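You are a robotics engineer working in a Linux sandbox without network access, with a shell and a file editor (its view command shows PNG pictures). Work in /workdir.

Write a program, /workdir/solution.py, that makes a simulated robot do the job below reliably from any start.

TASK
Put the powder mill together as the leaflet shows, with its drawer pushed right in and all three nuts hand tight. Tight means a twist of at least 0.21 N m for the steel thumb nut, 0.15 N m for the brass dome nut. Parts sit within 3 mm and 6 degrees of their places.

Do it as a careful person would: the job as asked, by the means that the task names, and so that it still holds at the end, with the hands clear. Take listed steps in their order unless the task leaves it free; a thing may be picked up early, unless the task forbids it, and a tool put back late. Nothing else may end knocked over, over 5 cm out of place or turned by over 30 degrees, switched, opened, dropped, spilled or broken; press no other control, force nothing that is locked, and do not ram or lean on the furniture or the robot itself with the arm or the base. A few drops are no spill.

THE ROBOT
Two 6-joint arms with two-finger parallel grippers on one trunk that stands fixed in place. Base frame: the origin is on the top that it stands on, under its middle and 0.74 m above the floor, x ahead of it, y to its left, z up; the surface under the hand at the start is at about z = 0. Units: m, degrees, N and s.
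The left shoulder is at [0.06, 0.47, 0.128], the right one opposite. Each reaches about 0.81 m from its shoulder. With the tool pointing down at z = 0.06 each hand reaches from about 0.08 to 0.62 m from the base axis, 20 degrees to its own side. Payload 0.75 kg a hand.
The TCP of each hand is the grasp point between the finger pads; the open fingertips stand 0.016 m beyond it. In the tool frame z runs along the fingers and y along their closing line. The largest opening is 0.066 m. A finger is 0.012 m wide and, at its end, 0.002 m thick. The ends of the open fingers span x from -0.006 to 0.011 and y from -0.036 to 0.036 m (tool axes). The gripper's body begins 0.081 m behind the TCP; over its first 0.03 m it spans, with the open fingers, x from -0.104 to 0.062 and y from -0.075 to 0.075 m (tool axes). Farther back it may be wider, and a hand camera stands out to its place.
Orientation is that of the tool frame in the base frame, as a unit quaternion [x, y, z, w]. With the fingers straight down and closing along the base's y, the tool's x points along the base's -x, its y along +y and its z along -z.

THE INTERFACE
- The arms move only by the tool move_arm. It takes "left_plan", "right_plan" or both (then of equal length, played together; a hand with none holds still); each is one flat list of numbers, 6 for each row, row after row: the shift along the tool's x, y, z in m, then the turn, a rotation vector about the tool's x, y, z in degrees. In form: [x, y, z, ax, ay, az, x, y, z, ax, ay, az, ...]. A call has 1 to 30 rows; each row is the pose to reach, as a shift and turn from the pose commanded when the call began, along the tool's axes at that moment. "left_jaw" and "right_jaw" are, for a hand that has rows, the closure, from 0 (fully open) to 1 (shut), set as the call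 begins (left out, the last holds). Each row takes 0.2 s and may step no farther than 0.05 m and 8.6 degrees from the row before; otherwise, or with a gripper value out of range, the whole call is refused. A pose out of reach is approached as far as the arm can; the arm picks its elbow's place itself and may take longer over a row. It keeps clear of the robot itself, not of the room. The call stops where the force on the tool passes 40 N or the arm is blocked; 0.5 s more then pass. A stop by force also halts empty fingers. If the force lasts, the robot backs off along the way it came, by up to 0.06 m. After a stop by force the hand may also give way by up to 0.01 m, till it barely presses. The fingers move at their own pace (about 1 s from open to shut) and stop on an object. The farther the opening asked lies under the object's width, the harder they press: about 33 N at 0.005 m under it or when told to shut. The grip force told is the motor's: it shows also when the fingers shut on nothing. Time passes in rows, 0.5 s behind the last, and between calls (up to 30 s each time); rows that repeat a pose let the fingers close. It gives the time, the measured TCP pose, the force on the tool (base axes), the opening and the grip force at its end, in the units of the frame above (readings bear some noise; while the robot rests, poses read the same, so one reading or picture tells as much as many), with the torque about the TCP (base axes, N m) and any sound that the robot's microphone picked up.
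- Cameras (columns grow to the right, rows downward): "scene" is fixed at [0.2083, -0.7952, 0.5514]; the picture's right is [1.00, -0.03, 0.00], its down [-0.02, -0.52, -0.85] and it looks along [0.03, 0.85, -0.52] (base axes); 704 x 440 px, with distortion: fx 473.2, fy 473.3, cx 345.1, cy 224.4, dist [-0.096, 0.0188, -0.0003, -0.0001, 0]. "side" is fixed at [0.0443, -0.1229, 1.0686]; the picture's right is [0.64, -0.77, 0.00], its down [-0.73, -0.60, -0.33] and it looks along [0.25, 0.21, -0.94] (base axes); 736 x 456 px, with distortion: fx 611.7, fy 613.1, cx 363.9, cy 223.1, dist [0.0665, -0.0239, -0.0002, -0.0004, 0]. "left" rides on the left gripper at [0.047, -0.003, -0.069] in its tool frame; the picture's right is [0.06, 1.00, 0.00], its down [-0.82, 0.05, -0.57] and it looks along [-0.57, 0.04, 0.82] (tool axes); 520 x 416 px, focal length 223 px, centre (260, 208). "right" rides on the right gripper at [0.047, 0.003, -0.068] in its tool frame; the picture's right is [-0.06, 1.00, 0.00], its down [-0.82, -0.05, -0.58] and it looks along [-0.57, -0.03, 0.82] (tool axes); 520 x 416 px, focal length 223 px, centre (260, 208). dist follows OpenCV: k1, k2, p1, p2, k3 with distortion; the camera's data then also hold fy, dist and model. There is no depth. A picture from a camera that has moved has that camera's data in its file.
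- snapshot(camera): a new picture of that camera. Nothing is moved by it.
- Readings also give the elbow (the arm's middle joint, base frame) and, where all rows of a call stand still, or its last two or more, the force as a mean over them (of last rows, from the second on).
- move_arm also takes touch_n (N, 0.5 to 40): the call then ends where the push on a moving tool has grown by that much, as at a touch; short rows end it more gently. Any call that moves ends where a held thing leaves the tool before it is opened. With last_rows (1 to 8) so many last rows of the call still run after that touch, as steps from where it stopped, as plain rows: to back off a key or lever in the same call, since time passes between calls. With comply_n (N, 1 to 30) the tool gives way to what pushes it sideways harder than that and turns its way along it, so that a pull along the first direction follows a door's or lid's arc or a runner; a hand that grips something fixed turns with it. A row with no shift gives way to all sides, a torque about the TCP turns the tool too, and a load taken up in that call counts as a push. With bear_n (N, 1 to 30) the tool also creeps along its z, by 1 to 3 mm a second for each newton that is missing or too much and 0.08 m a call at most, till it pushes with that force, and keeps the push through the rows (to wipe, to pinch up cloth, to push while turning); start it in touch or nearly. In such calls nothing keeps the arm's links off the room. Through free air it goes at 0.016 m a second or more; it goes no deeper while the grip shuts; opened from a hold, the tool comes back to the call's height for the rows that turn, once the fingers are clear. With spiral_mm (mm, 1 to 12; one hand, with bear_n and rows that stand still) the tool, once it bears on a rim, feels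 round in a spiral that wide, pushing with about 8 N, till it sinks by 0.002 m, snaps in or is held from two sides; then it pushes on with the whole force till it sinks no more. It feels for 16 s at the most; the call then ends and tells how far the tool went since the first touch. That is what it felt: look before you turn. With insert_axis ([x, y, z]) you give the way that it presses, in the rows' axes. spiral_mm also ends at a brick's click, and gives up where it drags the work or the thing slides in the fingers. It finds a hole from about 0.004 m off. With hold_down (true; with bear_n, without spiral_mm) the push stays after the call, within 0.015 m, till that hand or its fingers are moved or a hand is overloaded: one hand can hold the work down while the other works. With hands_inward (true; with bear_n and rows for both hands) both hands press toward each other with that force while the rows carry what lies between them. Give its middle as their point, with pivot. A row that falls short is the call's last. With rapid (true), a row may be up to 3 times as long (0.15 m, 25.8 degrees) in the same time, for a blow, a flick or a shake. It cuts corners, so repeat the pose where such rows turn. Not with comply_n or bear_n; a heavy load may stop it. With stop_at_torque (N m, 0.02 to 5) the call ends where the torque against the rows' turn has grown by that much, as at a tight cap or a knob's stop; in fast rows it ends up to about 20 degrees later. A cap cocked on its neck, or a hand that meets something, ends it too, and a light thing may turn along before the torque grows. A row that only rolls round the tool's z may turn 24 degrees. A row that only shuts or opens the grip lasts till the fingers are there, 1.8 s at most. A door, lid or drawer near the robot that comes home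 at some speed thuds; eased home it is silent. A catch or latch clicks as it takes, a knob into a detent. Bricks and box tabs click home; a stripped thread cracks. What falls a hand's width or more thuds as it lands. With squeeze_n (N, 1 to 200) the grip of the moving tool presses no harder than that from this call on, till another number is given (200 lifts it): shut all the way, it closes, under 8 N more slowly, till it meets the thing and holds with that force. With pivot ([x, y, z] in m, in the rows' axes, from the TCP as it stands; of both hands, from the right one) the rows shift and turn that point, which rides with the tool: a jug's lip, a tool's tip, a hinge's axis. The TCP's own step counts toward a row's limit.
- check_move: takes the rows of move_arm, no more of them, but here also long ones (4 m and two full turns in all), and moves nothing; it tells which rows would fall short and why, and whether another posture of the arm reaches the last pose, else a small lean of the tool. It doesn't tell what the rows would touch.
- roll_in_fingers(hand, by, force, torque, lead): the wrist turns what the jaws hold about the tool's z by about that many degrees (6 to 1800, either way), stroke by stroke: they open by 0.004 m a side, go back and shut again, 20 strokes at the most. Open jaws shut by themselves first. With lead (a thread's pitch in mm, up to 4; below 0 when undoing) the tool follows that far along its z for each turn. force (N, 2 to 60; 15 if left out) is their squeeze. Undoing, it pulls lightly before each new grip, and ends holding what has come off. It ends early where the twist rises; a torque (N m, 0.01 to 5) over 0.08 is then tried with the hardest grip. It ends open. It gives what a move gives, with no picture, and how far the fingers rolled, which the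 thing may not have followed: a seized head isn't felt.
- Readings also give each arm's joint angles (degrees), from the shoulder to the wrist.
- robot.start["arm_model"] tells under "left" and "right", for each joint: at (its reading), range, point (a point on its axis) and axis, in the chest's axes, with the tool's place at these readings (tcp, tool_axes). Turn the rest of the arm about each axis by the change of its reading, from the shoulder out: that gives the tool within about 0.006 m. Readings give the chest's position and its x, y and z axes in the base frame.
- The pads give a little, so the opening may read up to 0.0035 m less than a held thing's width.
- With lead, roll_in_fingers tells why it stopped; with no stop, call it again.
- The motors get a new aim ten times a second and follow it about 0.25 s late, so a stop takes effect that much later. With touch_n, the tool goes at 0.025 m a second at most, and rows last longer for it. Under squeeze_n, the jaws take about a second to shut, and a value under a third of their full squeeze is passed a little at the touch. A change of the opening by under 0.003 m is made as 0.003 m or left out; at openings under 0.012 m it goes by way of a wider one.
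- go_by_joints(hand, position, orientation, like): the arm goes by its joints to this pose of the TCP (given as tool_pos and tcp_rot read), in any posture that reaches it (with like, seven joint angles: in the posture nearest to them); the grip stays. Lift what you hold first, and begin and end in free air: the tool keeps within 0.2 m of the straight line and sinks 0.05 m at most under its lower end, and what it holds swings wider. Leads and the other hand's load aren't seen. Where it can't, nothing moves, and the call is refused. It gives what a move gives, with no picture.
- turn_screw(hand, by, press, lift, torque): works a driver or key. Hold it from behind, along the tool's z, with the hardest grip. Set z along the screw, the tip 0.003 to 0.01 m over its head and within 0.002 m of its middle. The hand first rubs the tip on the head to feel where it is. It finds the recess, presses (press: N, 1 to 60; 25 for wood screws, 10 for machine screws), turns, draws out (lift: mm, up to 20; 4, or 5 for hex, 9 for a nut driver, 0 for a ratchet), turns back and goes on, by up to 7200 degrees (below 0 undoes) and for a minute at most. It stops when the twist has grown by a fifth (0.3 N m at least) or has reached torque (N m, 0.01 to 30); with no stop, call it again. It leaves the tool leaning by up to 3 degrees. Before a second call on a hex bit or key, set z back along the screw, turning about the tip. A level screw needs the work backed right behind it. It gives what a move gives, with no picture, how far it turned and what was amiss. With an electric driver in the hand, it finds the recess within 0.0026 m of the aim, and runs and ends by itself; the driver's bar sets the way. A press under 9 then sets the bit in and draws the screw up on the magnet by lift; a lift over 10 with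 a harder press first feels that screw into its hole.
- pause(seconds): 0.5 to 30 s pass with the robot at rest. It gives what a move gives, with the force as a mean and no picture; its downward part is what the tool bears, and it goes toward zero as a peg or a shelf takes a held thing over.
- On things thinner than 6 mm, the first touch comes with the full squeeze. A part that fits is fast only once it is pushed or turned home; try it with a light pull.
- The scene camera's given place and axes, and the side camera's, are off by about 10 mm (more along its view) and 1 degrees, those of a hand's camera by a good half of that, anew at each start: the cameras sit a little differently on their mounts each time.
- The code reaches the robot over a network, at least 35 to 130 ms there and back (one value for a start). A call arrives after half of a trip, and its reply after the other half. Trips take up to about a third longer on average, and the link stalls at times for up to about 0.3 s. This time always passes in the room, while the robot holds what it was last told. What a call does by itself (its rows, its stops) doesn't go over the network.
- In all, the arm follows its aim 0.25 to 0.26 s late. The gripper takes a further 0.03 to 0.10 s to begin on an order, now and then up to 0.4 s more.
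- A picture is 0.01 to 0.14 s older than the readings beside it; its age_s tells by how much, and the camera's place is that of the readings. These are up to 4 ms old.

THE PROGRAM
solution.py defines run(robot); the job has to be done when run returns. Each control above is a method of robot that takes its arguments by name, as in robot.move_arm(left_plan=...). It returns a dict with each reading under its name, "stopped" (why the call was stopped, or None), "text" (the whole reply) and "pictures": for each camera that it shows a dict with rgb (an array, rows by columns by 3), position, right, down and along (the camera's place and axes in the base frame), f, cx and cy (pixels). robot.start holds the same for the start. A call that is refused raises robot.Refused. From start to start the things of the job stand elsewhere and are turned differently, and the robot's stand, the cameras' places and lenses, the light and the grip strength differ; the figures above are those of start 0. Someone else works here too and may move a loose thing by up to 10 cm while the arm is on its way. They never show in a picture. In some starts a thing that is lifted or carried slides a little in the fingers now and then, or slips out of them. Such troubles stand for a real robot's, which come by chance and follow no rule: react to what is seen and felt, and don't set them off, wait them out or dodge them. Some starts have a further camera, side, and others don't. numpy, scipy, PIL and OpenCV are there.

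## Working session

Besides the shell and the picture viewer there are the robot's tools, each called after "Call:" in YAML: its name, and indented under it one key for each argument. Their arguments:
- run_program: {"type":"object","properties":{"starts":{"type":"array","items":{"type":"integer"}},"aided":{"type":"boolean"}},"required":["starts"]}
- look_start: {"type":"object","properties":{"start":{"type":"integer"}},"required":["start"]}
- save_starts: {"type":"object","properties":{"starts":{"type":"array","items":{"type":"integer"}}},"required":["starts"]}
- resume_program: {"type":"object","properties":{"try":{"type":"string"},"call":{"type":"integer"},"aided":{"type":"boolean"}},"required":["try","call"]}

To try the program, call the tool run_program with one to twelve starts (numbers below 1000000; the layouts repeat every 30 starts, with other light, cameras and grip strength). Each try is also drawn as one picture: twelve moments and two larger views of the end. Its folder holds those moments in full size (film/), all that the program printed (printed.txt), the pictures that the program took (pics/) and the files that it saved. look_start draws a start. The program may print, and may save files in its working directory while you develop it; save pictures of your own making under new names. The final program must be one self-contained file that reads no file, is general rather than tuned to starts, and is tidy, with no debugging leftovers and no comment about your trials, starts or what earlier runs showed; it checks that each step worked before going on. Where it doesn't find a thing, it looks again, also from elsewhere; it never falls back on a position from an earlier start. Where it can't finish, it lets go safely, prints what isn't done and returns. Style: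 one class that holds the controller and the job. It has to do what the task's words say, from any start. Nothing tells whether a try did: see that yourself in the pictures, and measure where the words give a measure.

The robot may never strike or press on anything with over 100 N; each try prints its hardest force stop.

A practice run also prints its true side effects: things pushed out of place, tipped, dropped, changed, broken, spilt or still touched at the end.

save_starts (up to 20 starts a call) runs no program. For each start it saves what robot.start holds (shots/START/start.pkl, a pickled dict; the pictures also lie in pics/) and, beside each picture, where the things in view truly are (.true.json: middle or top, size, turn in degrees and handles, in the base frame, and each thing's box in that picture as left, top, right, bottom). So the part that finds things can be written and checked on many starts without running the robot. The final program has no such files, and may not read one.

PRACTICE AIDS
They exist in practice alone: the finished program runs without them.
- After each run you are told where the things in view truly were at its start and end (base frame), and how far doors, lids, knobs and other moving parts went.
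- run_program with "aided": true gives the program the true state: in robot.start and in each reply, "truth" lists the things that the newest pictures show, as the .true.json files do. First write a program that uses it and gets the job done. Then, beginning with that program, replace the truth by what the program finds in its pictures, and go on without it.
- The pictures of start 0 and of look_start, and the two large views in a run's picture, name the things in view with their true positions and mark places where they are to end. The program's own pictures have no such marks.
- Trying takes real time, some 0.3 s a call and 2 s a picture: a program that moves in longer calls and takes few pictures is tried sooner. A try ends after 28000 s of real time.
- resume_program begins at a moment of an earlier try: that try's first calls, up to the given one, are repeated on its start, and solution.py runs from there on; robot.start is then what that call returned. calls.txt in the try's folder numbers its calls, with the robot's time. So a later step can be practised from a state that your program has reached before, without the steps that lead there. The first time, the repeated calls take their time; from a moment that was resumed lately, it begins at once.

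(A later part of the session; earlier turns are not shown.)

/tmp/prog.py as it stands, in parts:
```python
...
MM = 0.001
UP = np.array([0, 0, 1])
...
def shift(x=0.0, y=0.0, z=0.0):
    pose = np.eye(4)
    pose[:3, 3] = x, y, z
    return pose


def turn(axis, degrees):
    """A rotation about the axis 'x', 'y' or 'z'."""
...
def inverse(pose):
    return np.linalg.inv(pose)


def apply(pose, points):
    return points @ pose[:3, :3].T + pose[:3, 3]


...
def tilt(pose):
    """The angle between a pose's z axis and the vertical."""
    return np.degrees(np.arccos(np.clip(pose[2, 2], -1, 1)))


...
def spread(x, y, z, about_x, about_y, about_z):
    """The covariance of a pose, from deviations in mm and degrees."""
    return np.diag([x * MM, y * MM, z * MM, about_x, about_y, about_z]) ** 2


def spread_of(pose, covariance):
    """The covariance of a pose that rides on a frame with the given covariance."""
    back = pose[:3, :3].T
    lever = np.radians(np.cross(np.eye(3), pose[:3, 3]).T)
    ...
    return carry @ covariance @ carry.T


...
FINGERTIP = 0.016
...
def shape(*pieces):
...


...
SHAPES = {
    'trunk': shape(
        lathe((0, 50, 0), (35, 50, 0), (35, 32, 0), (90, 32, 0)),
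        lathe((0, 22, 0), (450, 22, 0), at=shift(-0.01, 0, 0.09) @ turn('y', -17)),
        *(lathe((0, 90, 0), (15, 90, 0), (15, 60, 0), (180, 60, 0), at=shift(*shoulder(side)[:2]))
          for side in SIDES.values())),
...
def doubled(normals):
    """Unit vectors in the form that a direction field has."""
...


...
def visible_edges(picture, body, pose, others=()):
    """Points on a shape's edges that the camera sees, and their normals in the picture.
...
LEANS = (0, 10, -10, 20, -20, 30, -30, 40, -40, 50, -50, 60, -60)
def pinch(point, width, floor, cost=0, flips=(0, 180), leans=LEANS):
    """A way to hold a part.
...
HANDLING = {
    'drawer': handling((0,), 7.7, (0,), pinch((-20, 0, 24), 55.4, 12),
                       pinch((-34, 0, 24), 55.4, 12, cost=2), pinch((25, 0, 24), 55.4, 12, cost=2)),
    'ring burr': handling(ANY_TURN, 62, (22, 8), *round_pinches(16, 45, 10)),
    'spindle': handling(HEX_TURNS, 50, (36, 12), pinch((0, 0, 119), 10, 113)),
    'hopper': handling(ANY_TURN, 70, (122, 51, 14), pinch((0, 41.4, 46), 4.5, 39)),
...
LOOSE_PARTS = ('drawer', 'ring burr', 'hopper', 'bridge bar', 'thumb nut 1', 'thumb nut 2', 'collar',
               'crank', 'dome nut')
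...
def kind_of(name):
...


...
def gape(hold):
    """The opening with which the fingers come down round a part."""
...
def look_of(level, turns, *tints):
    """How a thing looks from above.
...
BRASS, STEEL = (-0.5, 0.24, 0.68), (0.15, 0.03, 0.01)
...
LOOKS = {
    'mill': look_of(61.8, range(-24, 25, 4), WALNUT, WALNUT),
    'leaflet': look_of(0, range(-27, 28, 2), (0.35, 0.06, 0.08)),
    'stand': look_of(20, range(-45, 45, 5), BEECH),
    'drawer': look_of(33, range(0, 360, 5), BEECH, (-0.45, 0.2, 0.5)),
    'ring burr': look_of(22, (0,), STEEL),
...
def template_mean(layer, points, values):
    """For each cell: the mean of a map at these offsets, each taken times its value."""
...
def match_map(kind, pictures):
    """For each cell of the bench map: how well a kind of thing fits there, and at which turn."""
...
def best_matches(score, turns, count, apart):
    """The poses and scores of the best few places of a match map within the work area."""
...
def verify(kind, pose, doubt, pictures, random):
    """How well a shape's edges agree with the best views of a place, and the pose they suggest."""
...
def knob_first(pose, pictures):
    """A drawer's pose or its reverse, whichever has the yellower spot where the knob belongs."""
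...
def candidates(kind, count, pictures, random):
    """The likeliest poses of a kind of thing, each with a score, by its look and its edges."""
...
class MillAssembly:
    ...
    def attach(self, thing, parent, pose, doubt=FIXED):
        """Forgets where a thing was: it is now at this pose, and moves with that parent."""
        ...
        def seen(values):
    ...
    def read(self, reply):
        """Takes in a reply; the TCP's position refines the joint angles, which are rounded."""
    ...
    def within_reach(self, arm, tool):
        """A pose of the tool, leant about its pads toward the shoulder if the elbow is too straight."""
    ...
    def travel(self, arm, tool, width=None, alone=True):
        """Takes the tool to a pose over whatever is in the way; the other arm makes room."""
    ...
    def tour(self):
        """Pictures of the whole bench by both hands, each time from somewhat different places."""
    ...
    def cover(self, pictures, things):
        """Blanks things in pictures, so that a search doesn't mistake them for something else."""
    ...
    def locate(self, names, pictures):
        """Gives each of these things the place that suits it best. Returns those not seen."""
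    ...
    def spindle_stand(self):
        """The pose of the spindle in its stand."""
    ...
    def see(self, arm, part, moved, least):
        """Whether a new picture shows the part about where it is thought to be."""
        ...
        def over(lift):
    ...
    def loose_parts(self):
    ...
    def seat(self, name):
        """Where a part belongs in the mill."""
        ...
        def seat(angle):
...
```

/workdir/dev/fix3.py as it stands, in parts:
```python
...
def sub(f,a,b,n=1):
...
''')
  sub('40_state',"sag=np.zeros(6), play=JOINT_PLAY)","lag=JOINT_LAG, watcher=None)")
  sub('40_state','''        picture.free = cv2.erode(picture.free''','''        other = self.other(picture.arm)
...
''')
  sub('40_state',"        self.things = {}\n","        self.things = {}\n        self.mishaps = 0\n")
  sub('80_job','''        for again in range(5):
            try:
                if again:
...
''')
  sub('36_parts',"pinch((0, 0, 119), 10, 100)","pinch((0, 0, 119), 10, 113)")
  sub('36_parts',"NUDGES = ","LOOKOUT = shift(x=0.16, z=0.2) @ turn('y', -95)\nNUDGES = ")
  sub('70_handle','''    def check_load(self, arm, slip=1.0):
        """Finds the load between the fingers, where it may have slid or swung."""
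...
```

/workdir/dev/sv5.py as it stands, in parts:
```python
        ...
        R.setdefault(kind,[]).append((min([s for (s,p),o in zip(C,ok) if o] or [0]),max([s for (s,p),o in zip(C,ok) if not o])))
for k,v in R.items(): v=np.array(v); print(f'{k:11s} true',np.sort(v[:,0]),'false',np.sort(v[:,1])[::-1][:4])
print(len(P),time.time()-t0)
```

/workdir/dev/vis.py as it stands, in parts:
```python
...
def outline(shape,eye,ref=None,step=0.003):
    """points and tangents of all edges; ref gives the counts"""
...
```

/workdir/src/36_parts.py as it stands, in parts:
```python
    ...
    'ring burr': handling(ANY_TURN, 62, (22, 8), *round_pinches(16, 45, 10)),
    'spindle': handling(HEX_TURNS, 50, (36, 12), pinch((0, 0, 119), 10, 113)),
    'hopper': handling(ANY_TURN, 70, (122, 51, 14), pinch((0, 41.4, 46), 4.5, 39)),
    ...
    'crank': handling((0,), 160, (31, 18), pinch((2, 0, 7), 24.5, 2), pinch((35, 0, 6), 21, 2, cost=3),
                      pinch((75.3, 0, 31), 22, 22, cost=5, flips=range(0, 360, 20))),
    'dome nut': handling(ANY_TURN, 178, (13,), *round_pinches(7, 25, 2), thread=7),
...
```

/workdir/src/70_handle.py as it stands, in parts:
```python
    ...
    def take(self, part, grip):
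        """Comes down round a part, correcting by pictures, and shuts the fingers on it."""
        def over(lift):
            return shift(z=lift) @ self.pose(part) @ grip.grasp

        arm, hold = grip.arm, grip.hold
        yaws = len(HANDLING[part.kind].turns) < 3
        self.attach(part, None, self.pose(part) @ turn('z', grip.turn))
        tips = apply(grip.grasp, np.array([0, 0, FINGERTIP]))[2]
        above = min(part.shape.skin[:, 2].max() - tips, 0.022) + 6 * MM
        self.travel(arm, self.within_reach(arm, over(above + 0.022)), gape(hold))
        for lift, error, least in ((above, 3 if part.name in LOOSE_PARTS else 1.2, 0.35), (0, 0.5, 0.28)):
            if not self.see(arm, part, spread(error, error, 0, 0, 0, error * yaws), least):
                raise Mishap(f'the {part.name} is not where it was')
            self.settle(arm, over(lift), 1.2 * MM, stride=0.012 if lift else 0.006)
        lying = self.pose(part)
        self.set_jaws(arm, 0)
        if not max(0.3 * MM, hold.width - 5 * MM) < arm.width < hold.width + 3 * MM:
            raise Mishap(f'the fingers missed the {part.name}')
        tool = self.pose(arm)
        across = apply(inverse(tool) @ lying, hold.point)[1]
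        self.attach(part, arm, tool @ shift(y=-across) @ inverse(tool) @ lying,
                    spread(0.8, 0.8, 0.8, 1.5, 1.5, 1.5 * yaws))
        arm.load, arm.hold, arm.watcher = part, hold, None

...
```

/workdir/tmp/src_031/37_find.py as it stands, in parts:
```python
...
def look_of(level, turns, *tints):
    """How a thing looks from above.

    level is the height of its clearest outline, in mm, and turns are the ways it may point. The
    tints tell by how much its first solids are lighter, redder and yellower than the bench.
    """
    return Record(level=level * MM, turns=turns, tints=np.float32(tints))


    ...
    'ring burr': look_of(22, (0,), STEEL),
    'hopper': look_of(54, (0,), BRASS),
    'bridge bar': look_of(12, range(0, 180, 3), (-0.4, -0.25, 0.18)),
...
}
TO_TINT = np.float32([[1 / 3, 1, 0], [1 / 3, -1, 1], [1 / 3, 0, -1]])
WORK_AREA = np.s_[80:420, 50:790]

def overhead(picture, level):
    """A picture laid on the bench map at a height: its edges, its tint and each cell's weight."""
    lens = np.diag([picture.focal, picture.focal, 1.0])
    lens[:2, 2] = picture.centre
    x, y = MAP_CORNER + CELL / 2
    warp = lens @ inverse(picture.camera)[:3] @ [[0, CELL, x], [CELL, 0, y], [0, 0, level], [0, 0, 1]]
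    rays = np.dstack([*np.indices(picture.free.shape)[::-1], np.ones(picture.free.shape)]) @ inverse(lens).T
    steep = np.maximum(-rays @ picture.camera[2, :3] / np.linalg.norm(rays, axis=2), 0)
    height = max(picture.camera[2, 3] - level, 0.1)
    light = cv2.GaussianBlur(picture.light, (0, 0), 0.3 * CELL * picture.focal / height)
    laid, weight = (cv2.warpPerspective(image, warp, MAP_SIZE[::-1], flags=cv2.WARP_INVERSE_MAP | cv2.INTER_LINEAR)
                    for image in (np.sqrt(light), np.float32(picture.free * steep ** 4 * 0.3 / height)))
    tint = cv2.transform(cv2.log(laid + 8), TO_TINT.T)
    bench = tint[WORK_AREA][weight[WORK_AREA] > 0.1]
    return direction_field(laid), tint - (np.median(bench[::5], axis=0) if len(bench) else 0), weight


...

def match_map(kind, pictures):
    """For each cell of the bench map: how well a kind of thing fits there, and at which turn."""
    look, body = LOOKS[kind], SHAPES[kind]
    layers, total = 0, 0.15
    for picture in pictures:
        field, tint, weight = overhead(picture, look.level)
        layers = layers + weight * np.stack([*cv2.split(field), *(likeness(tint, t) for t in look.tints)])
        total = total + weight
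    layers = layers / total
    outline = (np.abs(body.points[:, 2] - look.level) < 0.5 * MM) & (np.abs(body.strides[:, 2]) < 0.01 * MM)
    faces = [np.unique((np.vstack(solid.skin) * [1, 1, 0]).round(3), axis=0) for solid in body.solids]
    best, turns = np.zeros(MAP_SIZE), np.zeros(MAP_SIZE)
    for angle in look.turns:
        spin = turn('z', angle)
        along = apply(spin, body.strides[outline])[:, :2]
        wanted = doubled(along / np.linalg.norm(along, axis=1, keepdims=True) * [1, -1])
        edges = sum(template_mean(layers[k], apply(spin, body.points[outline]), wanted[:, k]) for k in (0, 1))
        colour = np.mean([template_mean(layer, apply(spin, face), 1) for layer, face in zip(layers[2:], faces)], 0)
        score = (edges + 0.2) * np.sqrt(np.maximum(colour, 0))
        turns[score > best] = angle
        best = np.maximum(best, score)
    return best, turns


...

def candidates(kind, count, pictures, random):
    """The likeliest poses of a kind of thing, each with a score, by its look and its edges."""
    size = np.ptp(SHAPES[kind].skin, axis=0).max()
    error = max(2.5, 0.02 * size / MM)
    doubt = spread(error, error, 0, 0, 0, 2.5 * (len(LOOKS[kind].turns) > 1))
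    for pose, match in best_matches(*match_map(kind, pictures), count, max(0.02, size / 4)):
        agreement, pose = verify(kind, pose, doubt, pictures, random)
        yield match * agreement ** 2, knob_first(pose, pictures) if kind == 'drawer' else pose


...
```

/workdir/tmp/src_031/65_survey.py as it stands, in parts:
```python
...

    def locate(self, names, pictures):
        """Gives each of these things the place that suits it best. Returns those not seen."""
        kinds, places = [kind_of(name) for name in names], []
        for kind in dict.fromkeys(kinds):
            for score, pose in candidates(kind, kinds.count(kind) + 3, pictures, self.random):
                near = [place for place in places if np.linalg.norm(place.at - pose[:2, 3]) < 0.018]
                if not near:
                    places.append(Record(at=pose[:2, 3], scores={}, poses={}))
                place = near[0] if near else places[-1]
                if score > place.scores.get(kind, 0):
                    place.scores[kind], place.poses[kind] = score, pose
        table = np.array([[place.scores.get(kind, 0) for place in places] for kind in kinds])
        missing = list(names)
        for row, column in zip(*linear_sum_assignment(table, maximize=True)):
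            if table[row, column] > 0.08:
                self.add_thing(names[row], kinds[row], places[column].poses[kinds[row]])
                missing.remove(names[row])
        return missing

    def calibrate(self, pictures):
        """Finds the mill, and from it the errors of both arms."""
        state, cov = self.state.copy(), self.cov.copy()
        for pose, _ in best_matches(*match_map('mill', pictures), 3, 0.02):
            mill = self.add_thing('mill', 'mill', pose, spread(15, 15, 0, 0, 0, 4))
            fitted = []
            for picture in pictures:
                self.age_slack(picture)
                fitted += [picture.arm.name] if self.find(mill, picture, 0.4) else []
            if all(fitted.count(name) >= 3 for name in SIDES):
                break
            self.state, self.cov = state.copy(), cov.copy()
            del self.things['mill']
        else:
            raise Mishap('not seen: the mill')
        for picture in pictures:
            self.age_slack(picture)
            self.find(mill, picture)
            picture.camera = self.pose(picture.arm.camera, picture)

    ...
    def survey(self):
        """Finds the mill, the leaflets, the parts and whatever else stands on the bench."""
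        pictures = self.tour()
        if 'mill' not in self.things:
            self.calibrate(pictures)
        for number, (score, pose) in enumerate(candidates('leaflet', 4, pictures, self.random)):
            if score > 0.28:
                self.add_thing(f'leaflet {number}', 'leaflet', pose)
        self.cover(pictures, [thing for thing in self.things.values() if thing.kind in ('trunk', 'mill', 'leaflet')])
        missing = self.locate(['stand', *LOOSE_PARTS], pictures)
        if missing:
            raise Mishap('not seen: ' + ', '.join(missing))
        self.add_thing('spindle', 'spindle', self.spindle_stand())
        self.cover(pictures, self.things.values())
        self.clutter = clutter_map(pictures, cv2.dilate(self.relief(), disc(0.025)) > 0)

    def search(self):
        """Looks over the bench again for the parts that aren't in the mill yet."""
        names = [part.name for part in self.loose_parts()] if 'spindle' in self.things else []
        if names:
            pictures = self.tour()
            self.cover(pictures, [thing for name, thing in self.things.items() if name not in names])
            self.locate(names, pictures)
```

```bash
cd /workdir/dev; python - <<'EOF'
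s=open('sv5.py').read()
a=s.index("        C=list("); b=s.index("for k,v in R.items()")
s=s[:a]+'''        C=list(candidates(kind,len(T)+3,P,rng) if 'TIPS' not in globals() else candidates(kind,LOOKS[kind],len(T)+3,P,rng))
        ok=np.array([[np.linalg.norm((p-t)[:2,3])<(.03 if kind=='leaflet' else .008) for t in T] for s,p in C]).reshape(len(C),-1); S=np.array([s for s,p in C])
        R.setdefault(kind,[]).append(((ok*S[:,None]).max(0).min() if T else 1,S[~ok.any(1)].max()))
'''+s[b:]
open('sv5.py','w').write(s)
EOF
export OMP_NUM_THREADS=1 OPENBLAS_NUM_THREADS=1; python sv5.py 14 > ../tmp/sv_old.txt 2>&1 &
sleep 5; cd /workdir/dev; cat > fix13.py <<'EOF'
from fix3 import sub
sub('37_find',"""    return Record(level=level * MM, turns=turns, tints=np.float32(tints))
""","""    return Record(rest=np.eye(4), level=level * MM, band=0.5 * MM, turns=turns, tints=np.float32(tints))
""")
sub('37_find',"""TO_TINT = ""","""TIPS = {'ring burr': [turn('y', 91.5)], 'spindle': [turn('y', 93.4)], 'hopper': [turn('y', 66)],
        'thumb nut': [turn('y', 90)], 'collar': [turn('y', 90)], 'dome nut': [turn('y', 90)],
        'crank': [turn('x', 86), turn('x', -86)]}
SKY = Record(focal=6000, centre=np.full(2, 750), free=np.ones((1500, 1500), np.uint8),
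             camera=shift(z=2) @ turn('z', 90) @ turn('x', 180))
TO_TINT = """)
sub('37_find','''def overhead(picture, level):
''','''def outline(kind, pose):
    """Points on the edges that a thing shows from above, and their normals as a map has them."""
    points, normals = visible_edges(SKY, SHAPES[kind], inverse(SKY.camera) @ pose)
    return apply(pose, points), doubled(normals)


def tipped_looks(kind):
    """How a part looks in each of the ways in which it can lie on its side."""
    for tip in TIPS.get(kind, ()):
        skin = apply(tip, SHAPES[kind].skin)
        rest = shift(*-skin.mean(0)[:2], -skin[:, 2].min()) @ tip
        yield Record(rest=rest, level=np.median(outline(kind, rest)[0][:, 2]), band=10 * MM,
                     turns=range(0, 360, 4), tints=LOOKS[kind].tints)


def overhead(picture, level):
''')
sub('37_find',"""    'hopper': look_of(54""","""    'spindle': look_of(35, (0,), STEEL),
    'hopper': look_of(54""")
sub('37_find','''def match_map(kind, pictures):
    """For each cell of the bench map: how well a kind of thing fits there, and at which turn."""
    look, body = LOOKS[kind], SHAPES[kind]
''','''def match_map(kind, look, pictures):
    """For each cell of the bench map: how well a kind of thing fits there, and at which turn."""
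''')
sub('37_find','''    outline = (np.abs(body.points[:, 2] - look.level) < 0.5 * MM) & (np.abs(body.strides[:, 2]) < 0.01 * MM)
    faces = [np.unique((np.vstack(solid.skin) * [1, 1, 0]).round(3), axis=0) for solid in body.solids]
''','''    faces = [np.unique((apply(look.rest, np.vstack(solid.skin)) * [1, 1, 0]).round(3), axis=0)
             for solid in SHAPES[kind].solids]
''')
sub('37_find','''        along = apply(spin, body.strides[outline])[:, :2]
        wanted = doubled(along / np.linalg.norm(along, axis=1, keepdims=True) * [1, -1])
        edges = sum(template_mean(layers[k], apply(spin, body.points[outline]), wanted[:, k]) for k in (0, 1))
''','''        points, normals = outline(kind, spin @ look.rest)
        level = np.abs(points[:, 2] - look.level) < look.band
        edges = sum(template_mean(layers[k], points[level], normals[level, k]) for k in (0, 1))
''')
sub('37_find','''def candidates(kind, count, pictures, random):
    """The likeliest poses of a kind of thing, each with a score, by its look and its edges."""
    size = np.ptp(SHAPES[kind].skin, axis=0).max()
    error = max(2.5, 0.02 * size / MM)
    doubt = spread(error, error, 0, 0, 0, 2.5 * (len(LOOKS[kind].turns) > 1))
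    for pose, match in best_matches(*match_map(kind, pictures), count, max(0.02, size / 4)):
        agreement, pose = verify(kind, pose, doubt, pictures, random)
        yield match * agreement ** 2, knob_first(pose, pictures) if kind == 'drawer' else pose
''','''def candidates(kind, look, count, pictures, random):
    """The likeliest poses of a kind of thing, each with a score, by its look and its edges.

    The outline of a part on its side leaves open which way it points.
    """
    size, tipped = np.ptp(SHAPES[kind].skin, axis=0).max(), tilt(look.rest) > 0
    error = max(2.5, 0.02 * size / MM)
    doubt = spread_of(look.rest, spread(error, error, 0, 0, 0, 2.5 * (len(look.turns) > 1) + 4 * tipped))
    for place, match in best_matches(*match_map(kind, look, pictures), count, max(0.02, size / 4)):
        for angle in (0, 90, 180, 270) if tipped else (0,):
            agreement, pose = verify(kind, place @ turn('z', angle) @ look.rest, doubt, pictures, random)
            yield match * agreement ** 2, knob_first(pose, pictures) if kind == 'drawer' else pose
''')
sub('65_survey','''    def locate(self, names, pictures):
        """Gives each of these things the place that suits it best. Returns those not seen."""
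        kinds, places = [kind_of(name) for name in names], []
        for kind in dict.fromkeys(kinds):
            for score, pose in candidates(kind, kinds.count(kind) + 3, pictures, self.random):
                near = [place for place in places if np.linalg.norm(place.at - pose[:2, 3]) < 0.018]
                if not near:
                    places.append(Record(at=pose[:2, 3], scores={}, poses={}))
''','''    def locate(self, names, pictures):
        """Gives each of these things the place that suits it best. Returns those not seen.

        The part that a hand last went for may have fallen over.
        """
        kinds, places = [kind_of(name) for name in names], []
        looks = [(kind, LOOKS[kind]) for kind in dict.fromkeys(kinds) if kind != 'spindle']
        if self.sought in names:
            looks += [(kind_of(self.sought), look) for look in tipped_looks(kind_of(self.sought))]
        for kind, look in looks:
            for score, pose in candidates(kind, look, kinds.count(kind) + 3, pictures, self.random):
                middle = apply(pose, SHAPES[kind].skin.mean(0))[:2]
                near = [place for place in places if np.linalg.norm(place.at - middle) < 0.018]
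                if not near:
                    places.append(Record(at=middle, scores={}, poses={}))
''')
sub('65_survey',"match_map('mill', pictures)","match_map('mill', LOOKS['mill'], pictures)")
sub('65_survey',"candidates('leaflet', 4,","candidates('leaflet', LOOKS['leaflet'], 4,")
sub('65_survey','''        names = [part.name for part in self.loose_parts()] if 'spindle' in self.things else []
        if names:
            pictures = self.tour()
            self.cover(pictures, [thing for name, thing in self.things.items() if name not in names])
            self.locate(names, pictures)
''','''        names = [part.name for part in self.loose_parts()] if 'spindle' in self.things else []
        if not names:
            return
        pictures, spindle = self.tour(), self.things['spindle']
        if self.sought == 'spindle':
            doubt, stands = spread(1.5, 1.5, 0, 1, 1, 0), [self.spindle_stand(), self.seat('spindle')]
            fits = [verify('spindle', pose, doubt, pictures, self.random)[0] for pose in stands]
            self.attach(spindle, None, stands[np.argmax(fits)])
            names += ['spindle'] * bool(max(fits) < 0.4)
        self.cover(pictures, [thing for name, thing in self.things.items() if name not in names])
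        self.locate(names, pictures)
''')
sub('40_state',"        self.mishaps = 0\n","        self.mishaps = 0\n        self.sought = None\n")
sub('70_handle','''        arm, hold = grip.arm, grip.hold
        yaws = len(HANDLING[part.kind].turns) < 3
        self.attach(part, None, self.pose(part) @ turn('z', grip.turn))
        tips = apply(grip.grasp, np.array([0, 0, FINGERTIP]))[2]
        above = min(part.shape.skin[:, 2].max() - tips, 0.022) + 6 * MM
        self.travel(arm, self.within_reach(arm, over(above + 0.022)), gape(hold))
        for lift, error, least in ((above, 3 if part.name in LOOSE_PARTS else 1.2, 0.35), (0, 0.5, 0.28)):
            if not self.see(arm, part, spread(error, error, 0, 0, 0, error * yaws), least):
''','''        arm, hold, self.sought = grip.arm, grip.hold, part.name
        self.attach(part, None, self.pose(part) @ turn('z', grip.turn))
        skin, tipped = apply(self.pose(part), part.shape.skin), tilt(self.pose(part)) > 30
        yaws = tipped or len(HANDLING[part.kind].turns) < 3
        above = min(skin[:, 2].max() - apply(over(0), FINGERTIP * UP)[2], 0.022) + 6 * MM
        doubt = spread_of(shift(*-skin.mean(0)) @ self.pose(part), spread(1, 1, 0, tipped / 2, tipped / 2, yaws))
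        self.travel(arm, self.within_reach(arm, over(above + 0.022)), gape(hold))
        for lift, error, least in ((above, 3 if tipped or part.name in LOOSE_PARTS else 1.2, 0.35), (0, 0.5, 0.28)):
            if not self.see(arm, part, error ** 2 * doubt, least):
''')
sub('36_parts',"""pinch((0, 0, 119), 10, 113)),""","""pinch((0, 0, 119), 10, 113),
                        pinch((3, 0, 56), 12, 38, cost=8, leans=LEANS[7:])),""")
sub('36_parts',"flips=range(0, 360, 20)","flips=range(0, 360, 18)")
EOF
python fix13.py; python sv5.py 14 > ../tmp/sv_new.txt 2>&1; wait; cat ../tmp/sv_old.txt ../tmp/sv_new.txt
```

```text
mill        true [0.24 0.25 0.26 0.29 0.3  0.3  0.3  0.31 0.31 0.32 0.32 0.34 0.34 0.35] false [0.01 0.   0.   0.  ]
leaflet     true [0.   0.   0.4  0.43 0.55 0.55 0.6  0.62 0.64 0.65 0.69 0.7  0.72 0.74] false [0.66 0.63 0.54 0.18]
stand       true [0.22 0.22 0.22 0.22 0.23 0.24 0.24 0.24 0.24 0.25 0.25 0.27 0.27 0.27] false [0.13 0.12 0.11 0.11]
drawer      true [0.32 0.35 0.36 0.36 0.36 0.37 0.38 0.39 0.39 0.41 0.42 0.42 0.44 0.45] false [0.07 0.07 0.06 0.06]
ring burr   true [0.   0.39 0.44 0.48 0.49 0.57 0.58 0.59 0.59 0.59 0.6  0.63 0.65 0.66] false [0.31 0.09 0.07 0.07]
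hopper      true [0.26 0.26 0.27 0.29 0.29 0.31 0.34 0.34 0.34 0.35 0.35 0.35 0.39 0.4 ] false [0.05 0.05 0.05 0.04]
bridge bar  true [0.17 0.19 0.2  0.27 0.29 0.29 0.3  0.34 0.35 0.41 0.44 0.44 0.46 0.51] false [0.1  0.1  0.08 0.08]
thumb nut   true [0.18 0.23 0.25 0.25 0.35 0.36 0.37 0.39 0.45 0.46 0.47 0.48 0.48 0.49] false [0.49 0.43 0.36 0.34]
collar      true [0.   0.07 0.3  0.37 0.43 0.45 0.47 0.54 0.54 0.55 0.56 0.62 0.62 0.63] false [0.54 0.3  0.29 0.28]
crank       true [0.   0.12 0.13 0.13 0.13 0.15 0.2  0.21 0.21 0.25 0.25 0.25 0.26 0.26] false [0.13 0.11 0.09 0.09]
dome nut    true [0.   0.14 0.14 0.24 0.24 0.27 0.28 0.28 0.3  0.33 0.33 0.38 0.44 0.5 ] false [0.33 0.14 0.14 0.13]
12 412.10658955574036
mill        true [0.24 0.26 0.27 0.29 0.3  0.3  0.31 0.31 0.31 0.32 0.33 0.34 0.35 0.36] false [0. 0. 0. 0.]
leaflet     true [0.   0.   0.24 0.25 0.54 0.57 0.61 0.63 0.63 0.65 0.69 0.7  0.71 0.74] false [0.66 0.63 0.53 0.18]
stand       true [0.21 0.22 0.22 0.22 0.23 0.24 0.24 0.24 0.24 0.26 0.26 0.27 0.27 0.28] false [0.13 0.12 0.12 0.11]
drawer      true [0.32 0.35 0.35 0.36 0.36 0.38 0.38 0.39 0.39 0.41 0.42 0.42 0.44 0.45] false [0.07 0.07 0.06 0.06]
ring burr   true [0.   0.39 0.44 0.48 0.5  0.57 0.58 0.59 0.59 0.59 0.6  0.63 0.65 0.66] false [0.31 0.09 0.07 0.07]
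spindle     true [0. 0. 0. 0. 0. 0. 0. 0. 0. 0. 0. 0. 0. 0.] false [0.05 0.04 0.03 0.02]
hopper      true [0.26 0.26 0.27 0.29 0.29 0.31 0.34 0.34 0.34 0.35 0.35 0.35 0.39 0.4 ] false [0.06 0.06 0.05 0.05]
bridge bar  true [0.17 0.19 0.2  0.26 0.29 0.29 0.3  0.34 0.35 0.41 0.44 0.44 0.46 0.51] false [0.1  0.1  0.08 0.08]
thumb nut   true [0.18 0.23 0.25 0.25 0.35 0.36 0.37 0.39 0.45 0.46 0.47 0.48 0.48 0.49] false [0.49 0.43 0.36 0.34]
collar      true [0.   0.07 0.3  0.37 0.43 0.45 0.47 0.54 0.54 0.55 0.56 0.62 0.62 0.63] false [0.54 0.3  0.29 0.28]
crank       true [0.13 0.14 0.14 0.15 0.15 0.16 0.23 0.24 0.25 0.28 0.28 0.28 0.29 0.29] false [0.11 0.11 0.08 0.07]
dome nut    true [0.   0.15 0.15 0.25 0.25 0.28 0.29 0.3  0.32 0.34 0.34 0.39 0.46 0.51] false [0.34 0.15 0.15 0.14]
12 427.6461396217346
```

```bash
cd /workdir; ls; wc -l src/*.py; ls dev | head -100; nproc
```

```text
dev
pics
runs
shots
solution.py
src
start0
tmp
  180 src/10_head.py
  203 src/20_shapes.py
  137 src/30_vision.py
   33 src/35_map.py
   90 src/36_parts.py
  170 src/37_find.py
  208 src/40_state.py
  121 src/50_motion.py
  165 src/60_plan.py
  101 src/65_survey.py
  187 src/70_handle.py
  286 src/80_job.py
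 1881 total
__pycache__
base.py
build.py
cal0.py
chk0.py
cl0.py
close.py
col0.py
crop.py
ex2.py
fd0.py
fd1.py
fd2.py
fing.py
fing2.py
fitgeo.py
fitgeo2.py
fix1.py
fix10.py
fix11.py
fix12.py
fix13.py
fix2.py
fix3.py
fix8.py
fix9.py
fr0.py
geo.py
harness.py
helpers.py
kerr.py
kin.py
kn0.py
kn1.py
lay.py
lens.py
lf.py
lf2.py
lg0.py
lg1.py
lg2.py
lg3.py
lg4.py
lg5.py
lib.py
mont.py
mt0.py
off.py
ov.py
ov2.py
ovs.py
pl0.py
pl1.py
pl2.py
plf.py
pole.py
pr0.py
pr1.py
pr2.py
pr3.py
pr4.py
pr5.py
pv0.py
pv1.py
rd0.py
reach.py
refine.py
rough.py
sag0.py
sag1.py
sag2.py
st0.py
sv.py
sv2.py
sv3.py
sv4.py
sv5.py
t1.py
t10.py
t11.py
t12.py
t13.py
t14.py
t15.py
t16.py
t2.py
t3.py
t4.py
t5.py
t6.py
t7.py
t8.py
t9.py
vis.py
zoom.py
2
```

```bash
cd /workdir; cat src/10_head.py src/20_shapes.py
```

```text
"""Puts the powder mill together with two arms and their hand cameras.

One Kalman filter holds the errors of both arms, the mounts of their cameras and the pose of
every thing. It is fed by fitting the edges of known shapes to the pictures; the mill, which is
screwed to the bench, serves as the calibration target. Grasps and paths are chosen against a
height map of the bench. Lengths are in metres and angles in degrees; shapes are drawn in mm.
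"""
import functools
import itertools
from types import SimpleNamespace as Record

import cv2
import numpy as np
from scipy.linalg import block_diag
from scipy.ndimage import gaussian_filter1d
from scipy.optimize import linear_sum_assignment
from scipy.sparse.csgraph import dijkstra
from scipy.spatial.transform import Rotation

MM = 0.001
UP = np.array([0, 0, 1])


class Mishap(Exception):
    """A step has gone wrong, and may be tried again."""


# ---------------------------------------------------------------------------- poses

def shift(x=0.0, y=0.0, z=0.0):
    pose = np.eye(4)
    pose[:3, 3] = x, y, z
    return pose


def turn(axis, degrees):
    """A rotation about the axis 'x', 'y' or 'z'."""
    i, j = {'x': (1, 2), 'y': (2, 0), 'z': (0, 1)}[axis]
    pose = np.eye(4)
    pose[i, i] = pose[j, j] = np.cos(np.radians(degrees))
    pose[j, i] = np.sin(np.radians(degrees))
    pose[i, j] = -pose[j, i]
    return pose


def twist(vector):
    """The pose for a shift and a rotation vector."""
    pose = shift(*vector[:3])
    pose[:3, :3] = cv2.Rodrigues(np.radians(vector[3:]))[0]
    return pose


def untwist(pose):
    return np.r_[pose[:3, 3], Rotation.from_matrix(pose[:3, :3]).as_rotvec(degrees=True)]


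def inverse(pose):
    return np.linalg.inv(pose)


def apply(pose, points):
    return points @ pose[:3, :3].T + pose[:3, 3]


def heading(pose):
    """The direction of a pose's x axis on the bench."""
    return np.degrees(np.arctan2(pose[1, 0], pose[0, 0]))


def wrapped(degrees):
    return (degrees + 180) % 360 - 180


def tilt(pose):
    """The angle between a pose's z axis and the vertical."""
    return np.degrees(np.arccos(np.clip(pose[2, 2], -1, 1)))


def gap(a, b):
    """How far apart two poses are, with a turn counted by the arc at 0.1 m."""
    return np.linalg.norm(a[:3, 3] - b[:3, 3]) + 0.07 * np.linalg.norm(a[:3, :3] - b[:3, :3])


def spread(x, y, z, about_x, about_y, about_z):
    """The covariance of a pose, from deviations in mm and degrees."""
    return np.diag([x * MM, y * MM, z * MM, about_x, about_y, about_z]) ** 2


def spread_of(pose, covariance):
    """The covariance of a pose that rides on a frame with the given covariance."""
    back = pose[:3, :3].T
    lever = np.radians(np.cross(np.eye(3), pose[:3, 3]).T)
    carry = np.block([[back, back @ lever], [np.zeros((3, 3)), back]])
    return carry @ covariance @ carry.T


# ---------------------------------------------------------------------------- the arms

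SIDES = {'left': 1, 'right': -1}
SHOULDER = np.array([0.06, 0.47, 0.128])
UPPER_ARM = np.array([0.0596, 0.0, 0.3])
FOREARM = 0.3
HAND = 0.1997
JOINT_RANGE = np.array([[-171, 171], [-100, 66], [24, 174], [-170, 170], [-100, 122], [-170, 170]])
JOINT_LAG = np.array([[-0.2, -0.15, -0.44, -0.11, -0.26, -0.16], [0.22, 0.42, 0.31, 0.1, 0.21, 0.26]])
LAG_PER_REACH = np.array([[0, -5.16, -1.16, 0, 0, 0], [0, -1.39, -0.46, 0, 0, 0]])
EASY_BEND = 34
FINE_JOINTS = np.array([0.1, 1, 0, 1, 1, 0])
OPENING = 0.066
FINGERTIP = 0.016
PAD = shift(x=3 * MM, z=9 * MM)
DOWN = turn('y', 180)


def shoulder(side):
    return SHOULDER * [1, side, 1]


def arm_links(side, joints):
    """The poses of the elbow, the wrist and the TCP."""
    waist, lift, bend, swivel, pitch, roll = joints
    elbow = (shift(*shoulder(side)) @ turn('z', -side * waist) @ turn('y', lift)
             @ shift(*UPPER_ARM) @ turn('y', bend))
    wrist = elbow @ shift(z=FOREARM) @ turn('z', -side * swivel) @ turn('y', pitch)
    return elbow, wrist, wrist @ turn('z', -side * roll) @ shift(z=HAND)


def arm_joints(side, tool):
    """The joint angles for a pose of the TCP; the elbow is straight where that is too far."""
    x, y, z = tool[:3, 3] - HAND * tool[:3, 2] - shoulder(side)
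    upper, crook = np.linalg.norm(UPPER_ARM), np.arctan2(UPPER_ARM[0], UPPER_ARM[2])
    cosine = np.clip((x * x + y * y + z * z - upper ** 2 - FOREARM ** 2) / (2 * upper * FOREARM), -1, 1)
    fold = np.arccos(cosine)
    inner = np.arctan2(FOREARM * np.sin(fold), upper + FOREARM * cosine)
    waist, lift, bend = np.degrees(
        [np.arctan2(y, x), np.arctan2(np.hypot(x, y), z) - inner - crook, fold + crook])
    rest = (turn('z', waist) @ turn('y', lift + bend)).T @ tool
    swivel, roll = np.degrees([np.arctan2(rest[1, 2], rest[0, 2]),
                               np.arctan2(rest[2, 1], -rest[2, 0])])
    return np.array([-side * waist, lift, bend, -side * swivel, tilt(rest), -side * roll])


def in_range(joints, beyond=0):
    return bool(np.all((joints > JOINT_RANGE[:, 0] - beyond) & (joints < JOINT_RANGE[:, 1] + beyond)))


def joint_lag(side, joints):
    """How far the aims lead the joints, as these turn back and forth against friction and weight."""
    wrist = arm_links(side, joints)[1]
    return JOINT_LAG + LAG_PER_REACH * np.linalg.norm(wrist[:2, 3] - shoulder(side)[:2])


def body_room(side, joints):
    """Roughly how far the hand is from where the robot stops it, near the trunk or the arm's foot."""
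    hand = apply(arm_links(side, joints)[2], np.array([(0, 30, -30), (0, -30, -30), (-11, 0, -120)]) * MM)
    body = np.array([(0, 0, 0.068), (*shoulder(side)[:2], 0.035)])
    radii = np.add.outer([0.03, 0.03, 0.07], [0.045, 0.114])
    return np.min(np.linalg.norm(hand[:, None] - body, axis=2) - radii)


def joints_toward(place_of, joints, goal, shares, slack):
    """Joint angles that take place_of(joints) close to a goal nearby, each turning by its share."""
    here = place_of(joints)
    slopes = np.transpose([place_of(joints + step) - here for step in np.diag(shares)])
    return joints + shares * (slopes.T @ inverse(slopes @ slopes.T + np.eye(3) * slack ** 2) @ (goal - here))


def subdivide(side, path, stride, swing):
    """A joint path with no step of the TCP longer than stride or wider than swing."""
    result = [path[0]]
    for start, end in zip(path, path[1:]):
        for count in itertools.count(1):
            piece = np.linspace(start, end, count + 1)
            tools = [arm_links(side, joints)[2] for joints in piece]
            steps = np.array([untwist(inverse(a) @ b) for a, b in zip(tools, tools[1:])])
            if np.all(np.linalg.norm(steps.reshape(-1, 2, 3), axis=2) < [stride, swing]):
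                break
        result.extend(piece[1:])
    return result


# ---------------------------------------------------------------------------- shapes

EDGE_STEP = 0.8 * MM
SKIN_STEP = 1.5 * MM


def between(start, end, step):
    """Evenly spaced points from start to end, and the step from each to the next."""
    count = max(2, round(np.linalg.norm(end - start) / step))
    stride = (end - start) / count
    return start + np.outer(np.arange(count) + 0.5, stride), np.tile(stride, (count, 1))


def around(radius, z, step):
    """The same for a circle about the z axis."""
    count = max(8, round(2 * np.pi * radius / step))
    angle = np.arange(count) * 2 * np.pi / count
    x, y = radius * np.cos(angle), radius * np.sin(angle)
    return np.c_[x, y, np.full(count, z)], np.c_[-y, x, np.zeros(count)] * 2 * np.pi / count


def line(*corners):
    """Edges on a surface, such as the rim of a recess."""
    corners = np.array(corners, float) * MM
    return Record(kind='mark', edges=[between(a, b, EDGE_STEP) for a, b in zip(corners, corners[1:])],
                  skin=[])


def loop(*corners):
    return line(*corners, corners[0])


def hole(radius, x, y, z):
    points, strides = around(radius * MM, z * MM, EDGE_STEP)
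    return Record(kind='mark', edges=[(points + [x * MM, y * MM, 0], strides)], skin=[])


def block(x, y, z, at=np.eye(4), taper=1.0):
    """A box, given by its extent along each axis; its width changes by a factor along x."""
    def placed(points):
        points[:, 1] *= np.interp(points[:, 0], (low[0], high[0]), (1, taper))
        return apply(at, points)

    low, high = np.array([x, y, z], float).T * MM
    corners = np.array(list(itertools.product(x, y, z))) * MM
    edges = [between(*placed(np.array(ends)), EDGE_STEP) for ends in itertools.combinations(corners, 2)
             if np.count_nonzero(ends[0] - ends[1]) == 1]
    axes = [np.linspace(a, b, int((b - a) / SKIN_STEP) + 2) for a, b in zip(low, high)]
    grid = np.stack(np.meshgrid(*axes), -1).reshape(-1, 3)
    skin = placed(grid[((grid == low) | (grid == high)).any(1)])
    return Record(kind='block', at=at, taper=taper, low=low, high=high, edges=edges, skin=[skin])


def lathe(*rows, at=np.eye(4)):
    """A turned body, given from below as rows of height, outer radius and bore radius."""
    rows = np.array(rows, float) * MM
    outside, inside = rows[:, [0, 1]], rows[::-1, [0, 2]]
    profile = np.vstack([outside, inside])
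    profile = profile[np.any(profile != np.roll(profile, 1, 0), 1)]
    edges, skin = [], []
    for before, here, after in zip(np.roll(profile, 1, 0), profile, np.roll(profile, -1, 0)):
        a, b = here - before, after - here
        if here[1] > 0 and a @ b < 0.85 * np.linalg.norm(a) * np.linalg.norm(b):
            points, strides = around(here[1], here[0], EDGE_STEP)
            edges.append((apply(at, points), strides @ at[:3, :3].T))
        skin += [apply(at, around(radius, z, SKIN_STEP)[0])
                 for z, radius in [here, *between(here, after, SKIN_STEP)[0]]]
    widest = rows[:, 1].max()
    return Record(kind='lathe', rows=rows, at=at, edges=edges, skin=skin,
                  low=np.array([-widest, -widest, rows[0, 0]]),
                  high=np.array([widest, widest, rows[-1, 0]]))


def shape(*pieces):
    points, strides = (np.vstack(part) for part in zip(*(e for p in pieces for e in p.edges)))
    return Record(solids=[p for p in pieces if p.kind != 'mark'], points=points, strides=strides,
                  skin=np.vstack([np.empty((0, 3))] + [s for p in pieces for s in p.skin]))


def contour(solid, eye):
    """The edges along which a turned body curves away from the eye."""
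    x, y, height = apply(inverse(solid.at), eye)
    for (z0, r0, _), (z1, r1, _) in zip(solid.rows, solid.rows[1:]):
        if z1 - z0 < MM:
            continue
        cosine = (r0 + (r1 - r0) * (height - z0) / (z1 - z0)) / (np.hypot(x, y) + 1e-9)
        for sign in (1, -1) if abs(cosine) < 1 else ():
            angle = np.arctan2(y, x) + sign * np.arccos(cosine)
            ends = [[r * np.cos(angle), r * np.sin(angle), z] for r, z in ((r0, z0), (r1, z1))]
            yield between(*apply(solid.at, np.array(ends)), EDGE_STEP)


def hidden(body, points, eye):
    """Which points lie behind a shape; all in the shape's own frame."""
    skin = 0.2 * MM
    result = np.zeros(len(points), bool)
    for solid in body.solids:
        back = inverse(solid.at)
        start, end = apply(back, points), apply(back, eye)
        ray = end - start + 1e-12
        near, far = (solid.low + skin - start) / ray, (solid.high - skin - start) / ray
        enter = np.maximum(np.minimum(near, far).max(1), 0)
        leave = np.minimum(np.maximum(near, far).min(1), 1)
        hit = enter < leave
        if hit.any() and (solid.kind == 'lathe' or solid.taper < 1):
            along = np.linspace(enter[hit], leave[hit], 30)
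            x, y, z = (start[hit] + along[..., None] * ray[hit]).T
            if solid.kind == 'lathe':
                radius, heights = np.hypot(x, y), solid.rows[:, 0] + 1e-7 * np.arange(len(solid.rows))
                outer, bore = (np.interp(z, heights, solid.rows[:, k]) for k in (1, 2))
                inside = (radius < outer - skin) & ((radius > bore + skin) | (bore <= 0))
            else:
                scale = np.interp(x, (solid.low[0], solid.high[0]), (1, solid.taper))
                inside = np.abs(y) < scale * solid.high[1] - skin
            hit[hit] = inside.any(1)
        result |= hit
    return result


POST = 52
ALONG_X = turn('y', 90)
SHAPES = {
    'trunk': shape(
        lathe((0, 50, 0), (35, 50, 0), (35, 32, 0), (90, 32, 0)),
        lathe((0, 22, 0), (450, 22, 0), at=shift(-0.01, 0, 0.09) @ turn('y', -17)),
        *(lathe((0, 90, 0), (15, 90, 0), (15, 60, 0), (180, 60, 0), at=shift(*shoulder(side)[:2]))
          for side in SIDES.values())),
    'mill': shape(
        block((-105, 60), (-70, 70), (0, 7.7)),
        block((-54, 55), (-64, 64), (43, 61.8)),
        lathe((61.8, 31, 23.5), (70, 31, 23.5)),
        hole(4.1, 0, 0, 61.8), hole(2.7, 12.5, 0, 61.8), hole(2.7, -12.5, 0, 61.8),
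        *(piece for s in (1, -1) for piece in (
            block((-52, 52), sorted((32 * s, 60.5 * s)), (7.7, 43)),
            lathe((61.8, 6, 0), (130, 6, 0), (130, 3.9, 0), (156.5, 3.9, 0),
                  at=shift(y=s * POST * MM)),
            line((-12.3, 70 * s, 2), (-12.3, 92.3 * s, 2), (12.3, 92.3 * s, 2), (12.3, 70 * s, 2))))),
    'stand': shape(block((-20, 20), (-20, 20), (0, 20))),
    'leaflet': shape(block((0, 1), (-210, 210), (0, 305), at=shift(x=-0.093) @ turn('y', 30))),
    'drawer': shape(
        block((-43.6, 43.6), (-27.7, 27.7), (0, 33)),
        loop((-40.5, -24.5, 33), (40.5, -24.5, 33), (40.5, 24.5, 33), (-40.5, 24.5, 33)),
        lathe((-62.7, 5.6, 0), (-60.1, 8.6, 0), (-53.2, 8.6, 0), (-50.3, 3.8, 0), (-43.6, 3.8, 0),
              at=shift(z=19 * MM) @ ALONG_X)),
    'ring burr': shape(lathe((0, 23, 13.2), (22, 22.4, 17.9))),
    'spindle': shape(
        lathe((0, 3.7, 0), (13, 3.7, 0), (13, 11.7, 0), (35, 7.1, 0), (35, 6, 0), (110, 6, 0),
              (110, 5, 0), (127.4, 5, 0), (127.4, 3, 0), (141, 3, 0))),
    'hopper': shape(lathe((0, 27, 23.7), (14, 27, 23.7), (36, 43, 39.8), (54, 43, 39.8))),
    'bridge bar': shape(
        block((-67, 67), (-11, 11), (0, 12)),
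        hole(6.7, 0, 0, 12), hole(4.5, POST, 0, 12), hole(4.5, -POST, 0, 12)),
    'thumb nut': shape(lathe((0, 13.8, 4.3), (14, 13.8, 4.3))),
    'collar': shape(lathe((0, 12, 6.2), (18, 12, 6.2))),
    'crank': shape(
        block((-11.3, 82.8), (-13, 13), (0, 10), taper=0.62),
        lathe((10, 11.1, 4.9), (18, 11.1, 4.9)),
        lathe((10, 7.1, 0), (20, 10.7, 0), (37.4, 11.1, 0), (44, 7, 0), at=shift(x=75.3 * MM))),
    'dome nut': shape(
        lathe((0, 12.5, 0), (12, 12.5, 0), (12, 9.8, 0), (16.2, 8.9, 0), (19.7, 6.3, 0),
              (21.4, 3.4, 0), (22, 0, 0))),
}
GRIPPER_BODY = np.array(list(itertools.product((-104, 62), (-75, 75), (-135, -76)))) * MM
DOORWAY = block((-185, -105), (-58, 58), (0, 1)).skin[0]


def finger_edges(width):
    """The clearest edges of both fingers at this opening, in the tool's frame."""
    edges = [((-2.05, 0.25, 13), (-17.4, 4.44, -30)), ((9.16, 3.07, 13), (16.8, 19.5, -25)),
             ((1.42, 2.15, -5), (-7.56, 4.6, -30)), ((-0.5, -0.1, 15.1), (6, -0.05, 15.3))]
    return shape(*(line(*[(x, s * (y + width / 2 / MM), z) for x, y, z in edge])
                   for edge in edges for s in (1, -1)))


def finger_hull(width, side, heights, count=2):
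    """Points on the wedge that encloses a finger, at these distances from its tip."""
    points = []
    for up in heights:
        across = np.linspace(-2 - 0.37 * up, 9 + 0.22 * up, count)
        outward = np.linspace(0, 2.2 + 0.43 * up, count)
        points += [(x, side * (y + width / 2 / MM), FINGERTIP / MM - up)
                   for x in across for y in outward if x in across[[0, -1]] or y in outward[[0, -1]]]
    return np.array(points) * MM


def finger_points(width):
    heights = [0, 3, 6, 10, 14, 19, 25, 32, 40, 50, 60, 72, 85]
    return np.vstack([finger_hull(width, side, heights, 5) for side in (1, -1)])


@functools.lru_cache(maxsize=64)
def gripper_points(width):
    """Points on the fingers, the gripper's body and the wrist, in the tool's frame."""
    parts = [finger_points(width)]
    for x, y, levels in (((-106, 66), (-77, 77), (-76, -95, -115, -135)),
                         ((-60, 60), (-60, 60), (-160, -185, -210, -235))):
        grid = np.stack(np.meshgrid(np.linspace(*x, 19), np.linspace(*y, 17), levels), -1).reshape(-1, 3)
        outer = np.isin(grid[:, 0], x) | np.isin(grid[:, 1], y) | (grid[:, 2] == -76)
        parts.append(grid[outer] * MM)
    camera = itertools.product((32, 42, 52, 62), (-15, -5, 5, 15), (-56,))
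    return np.vstack([*parts, np.array(list(camera)) * MM])
```

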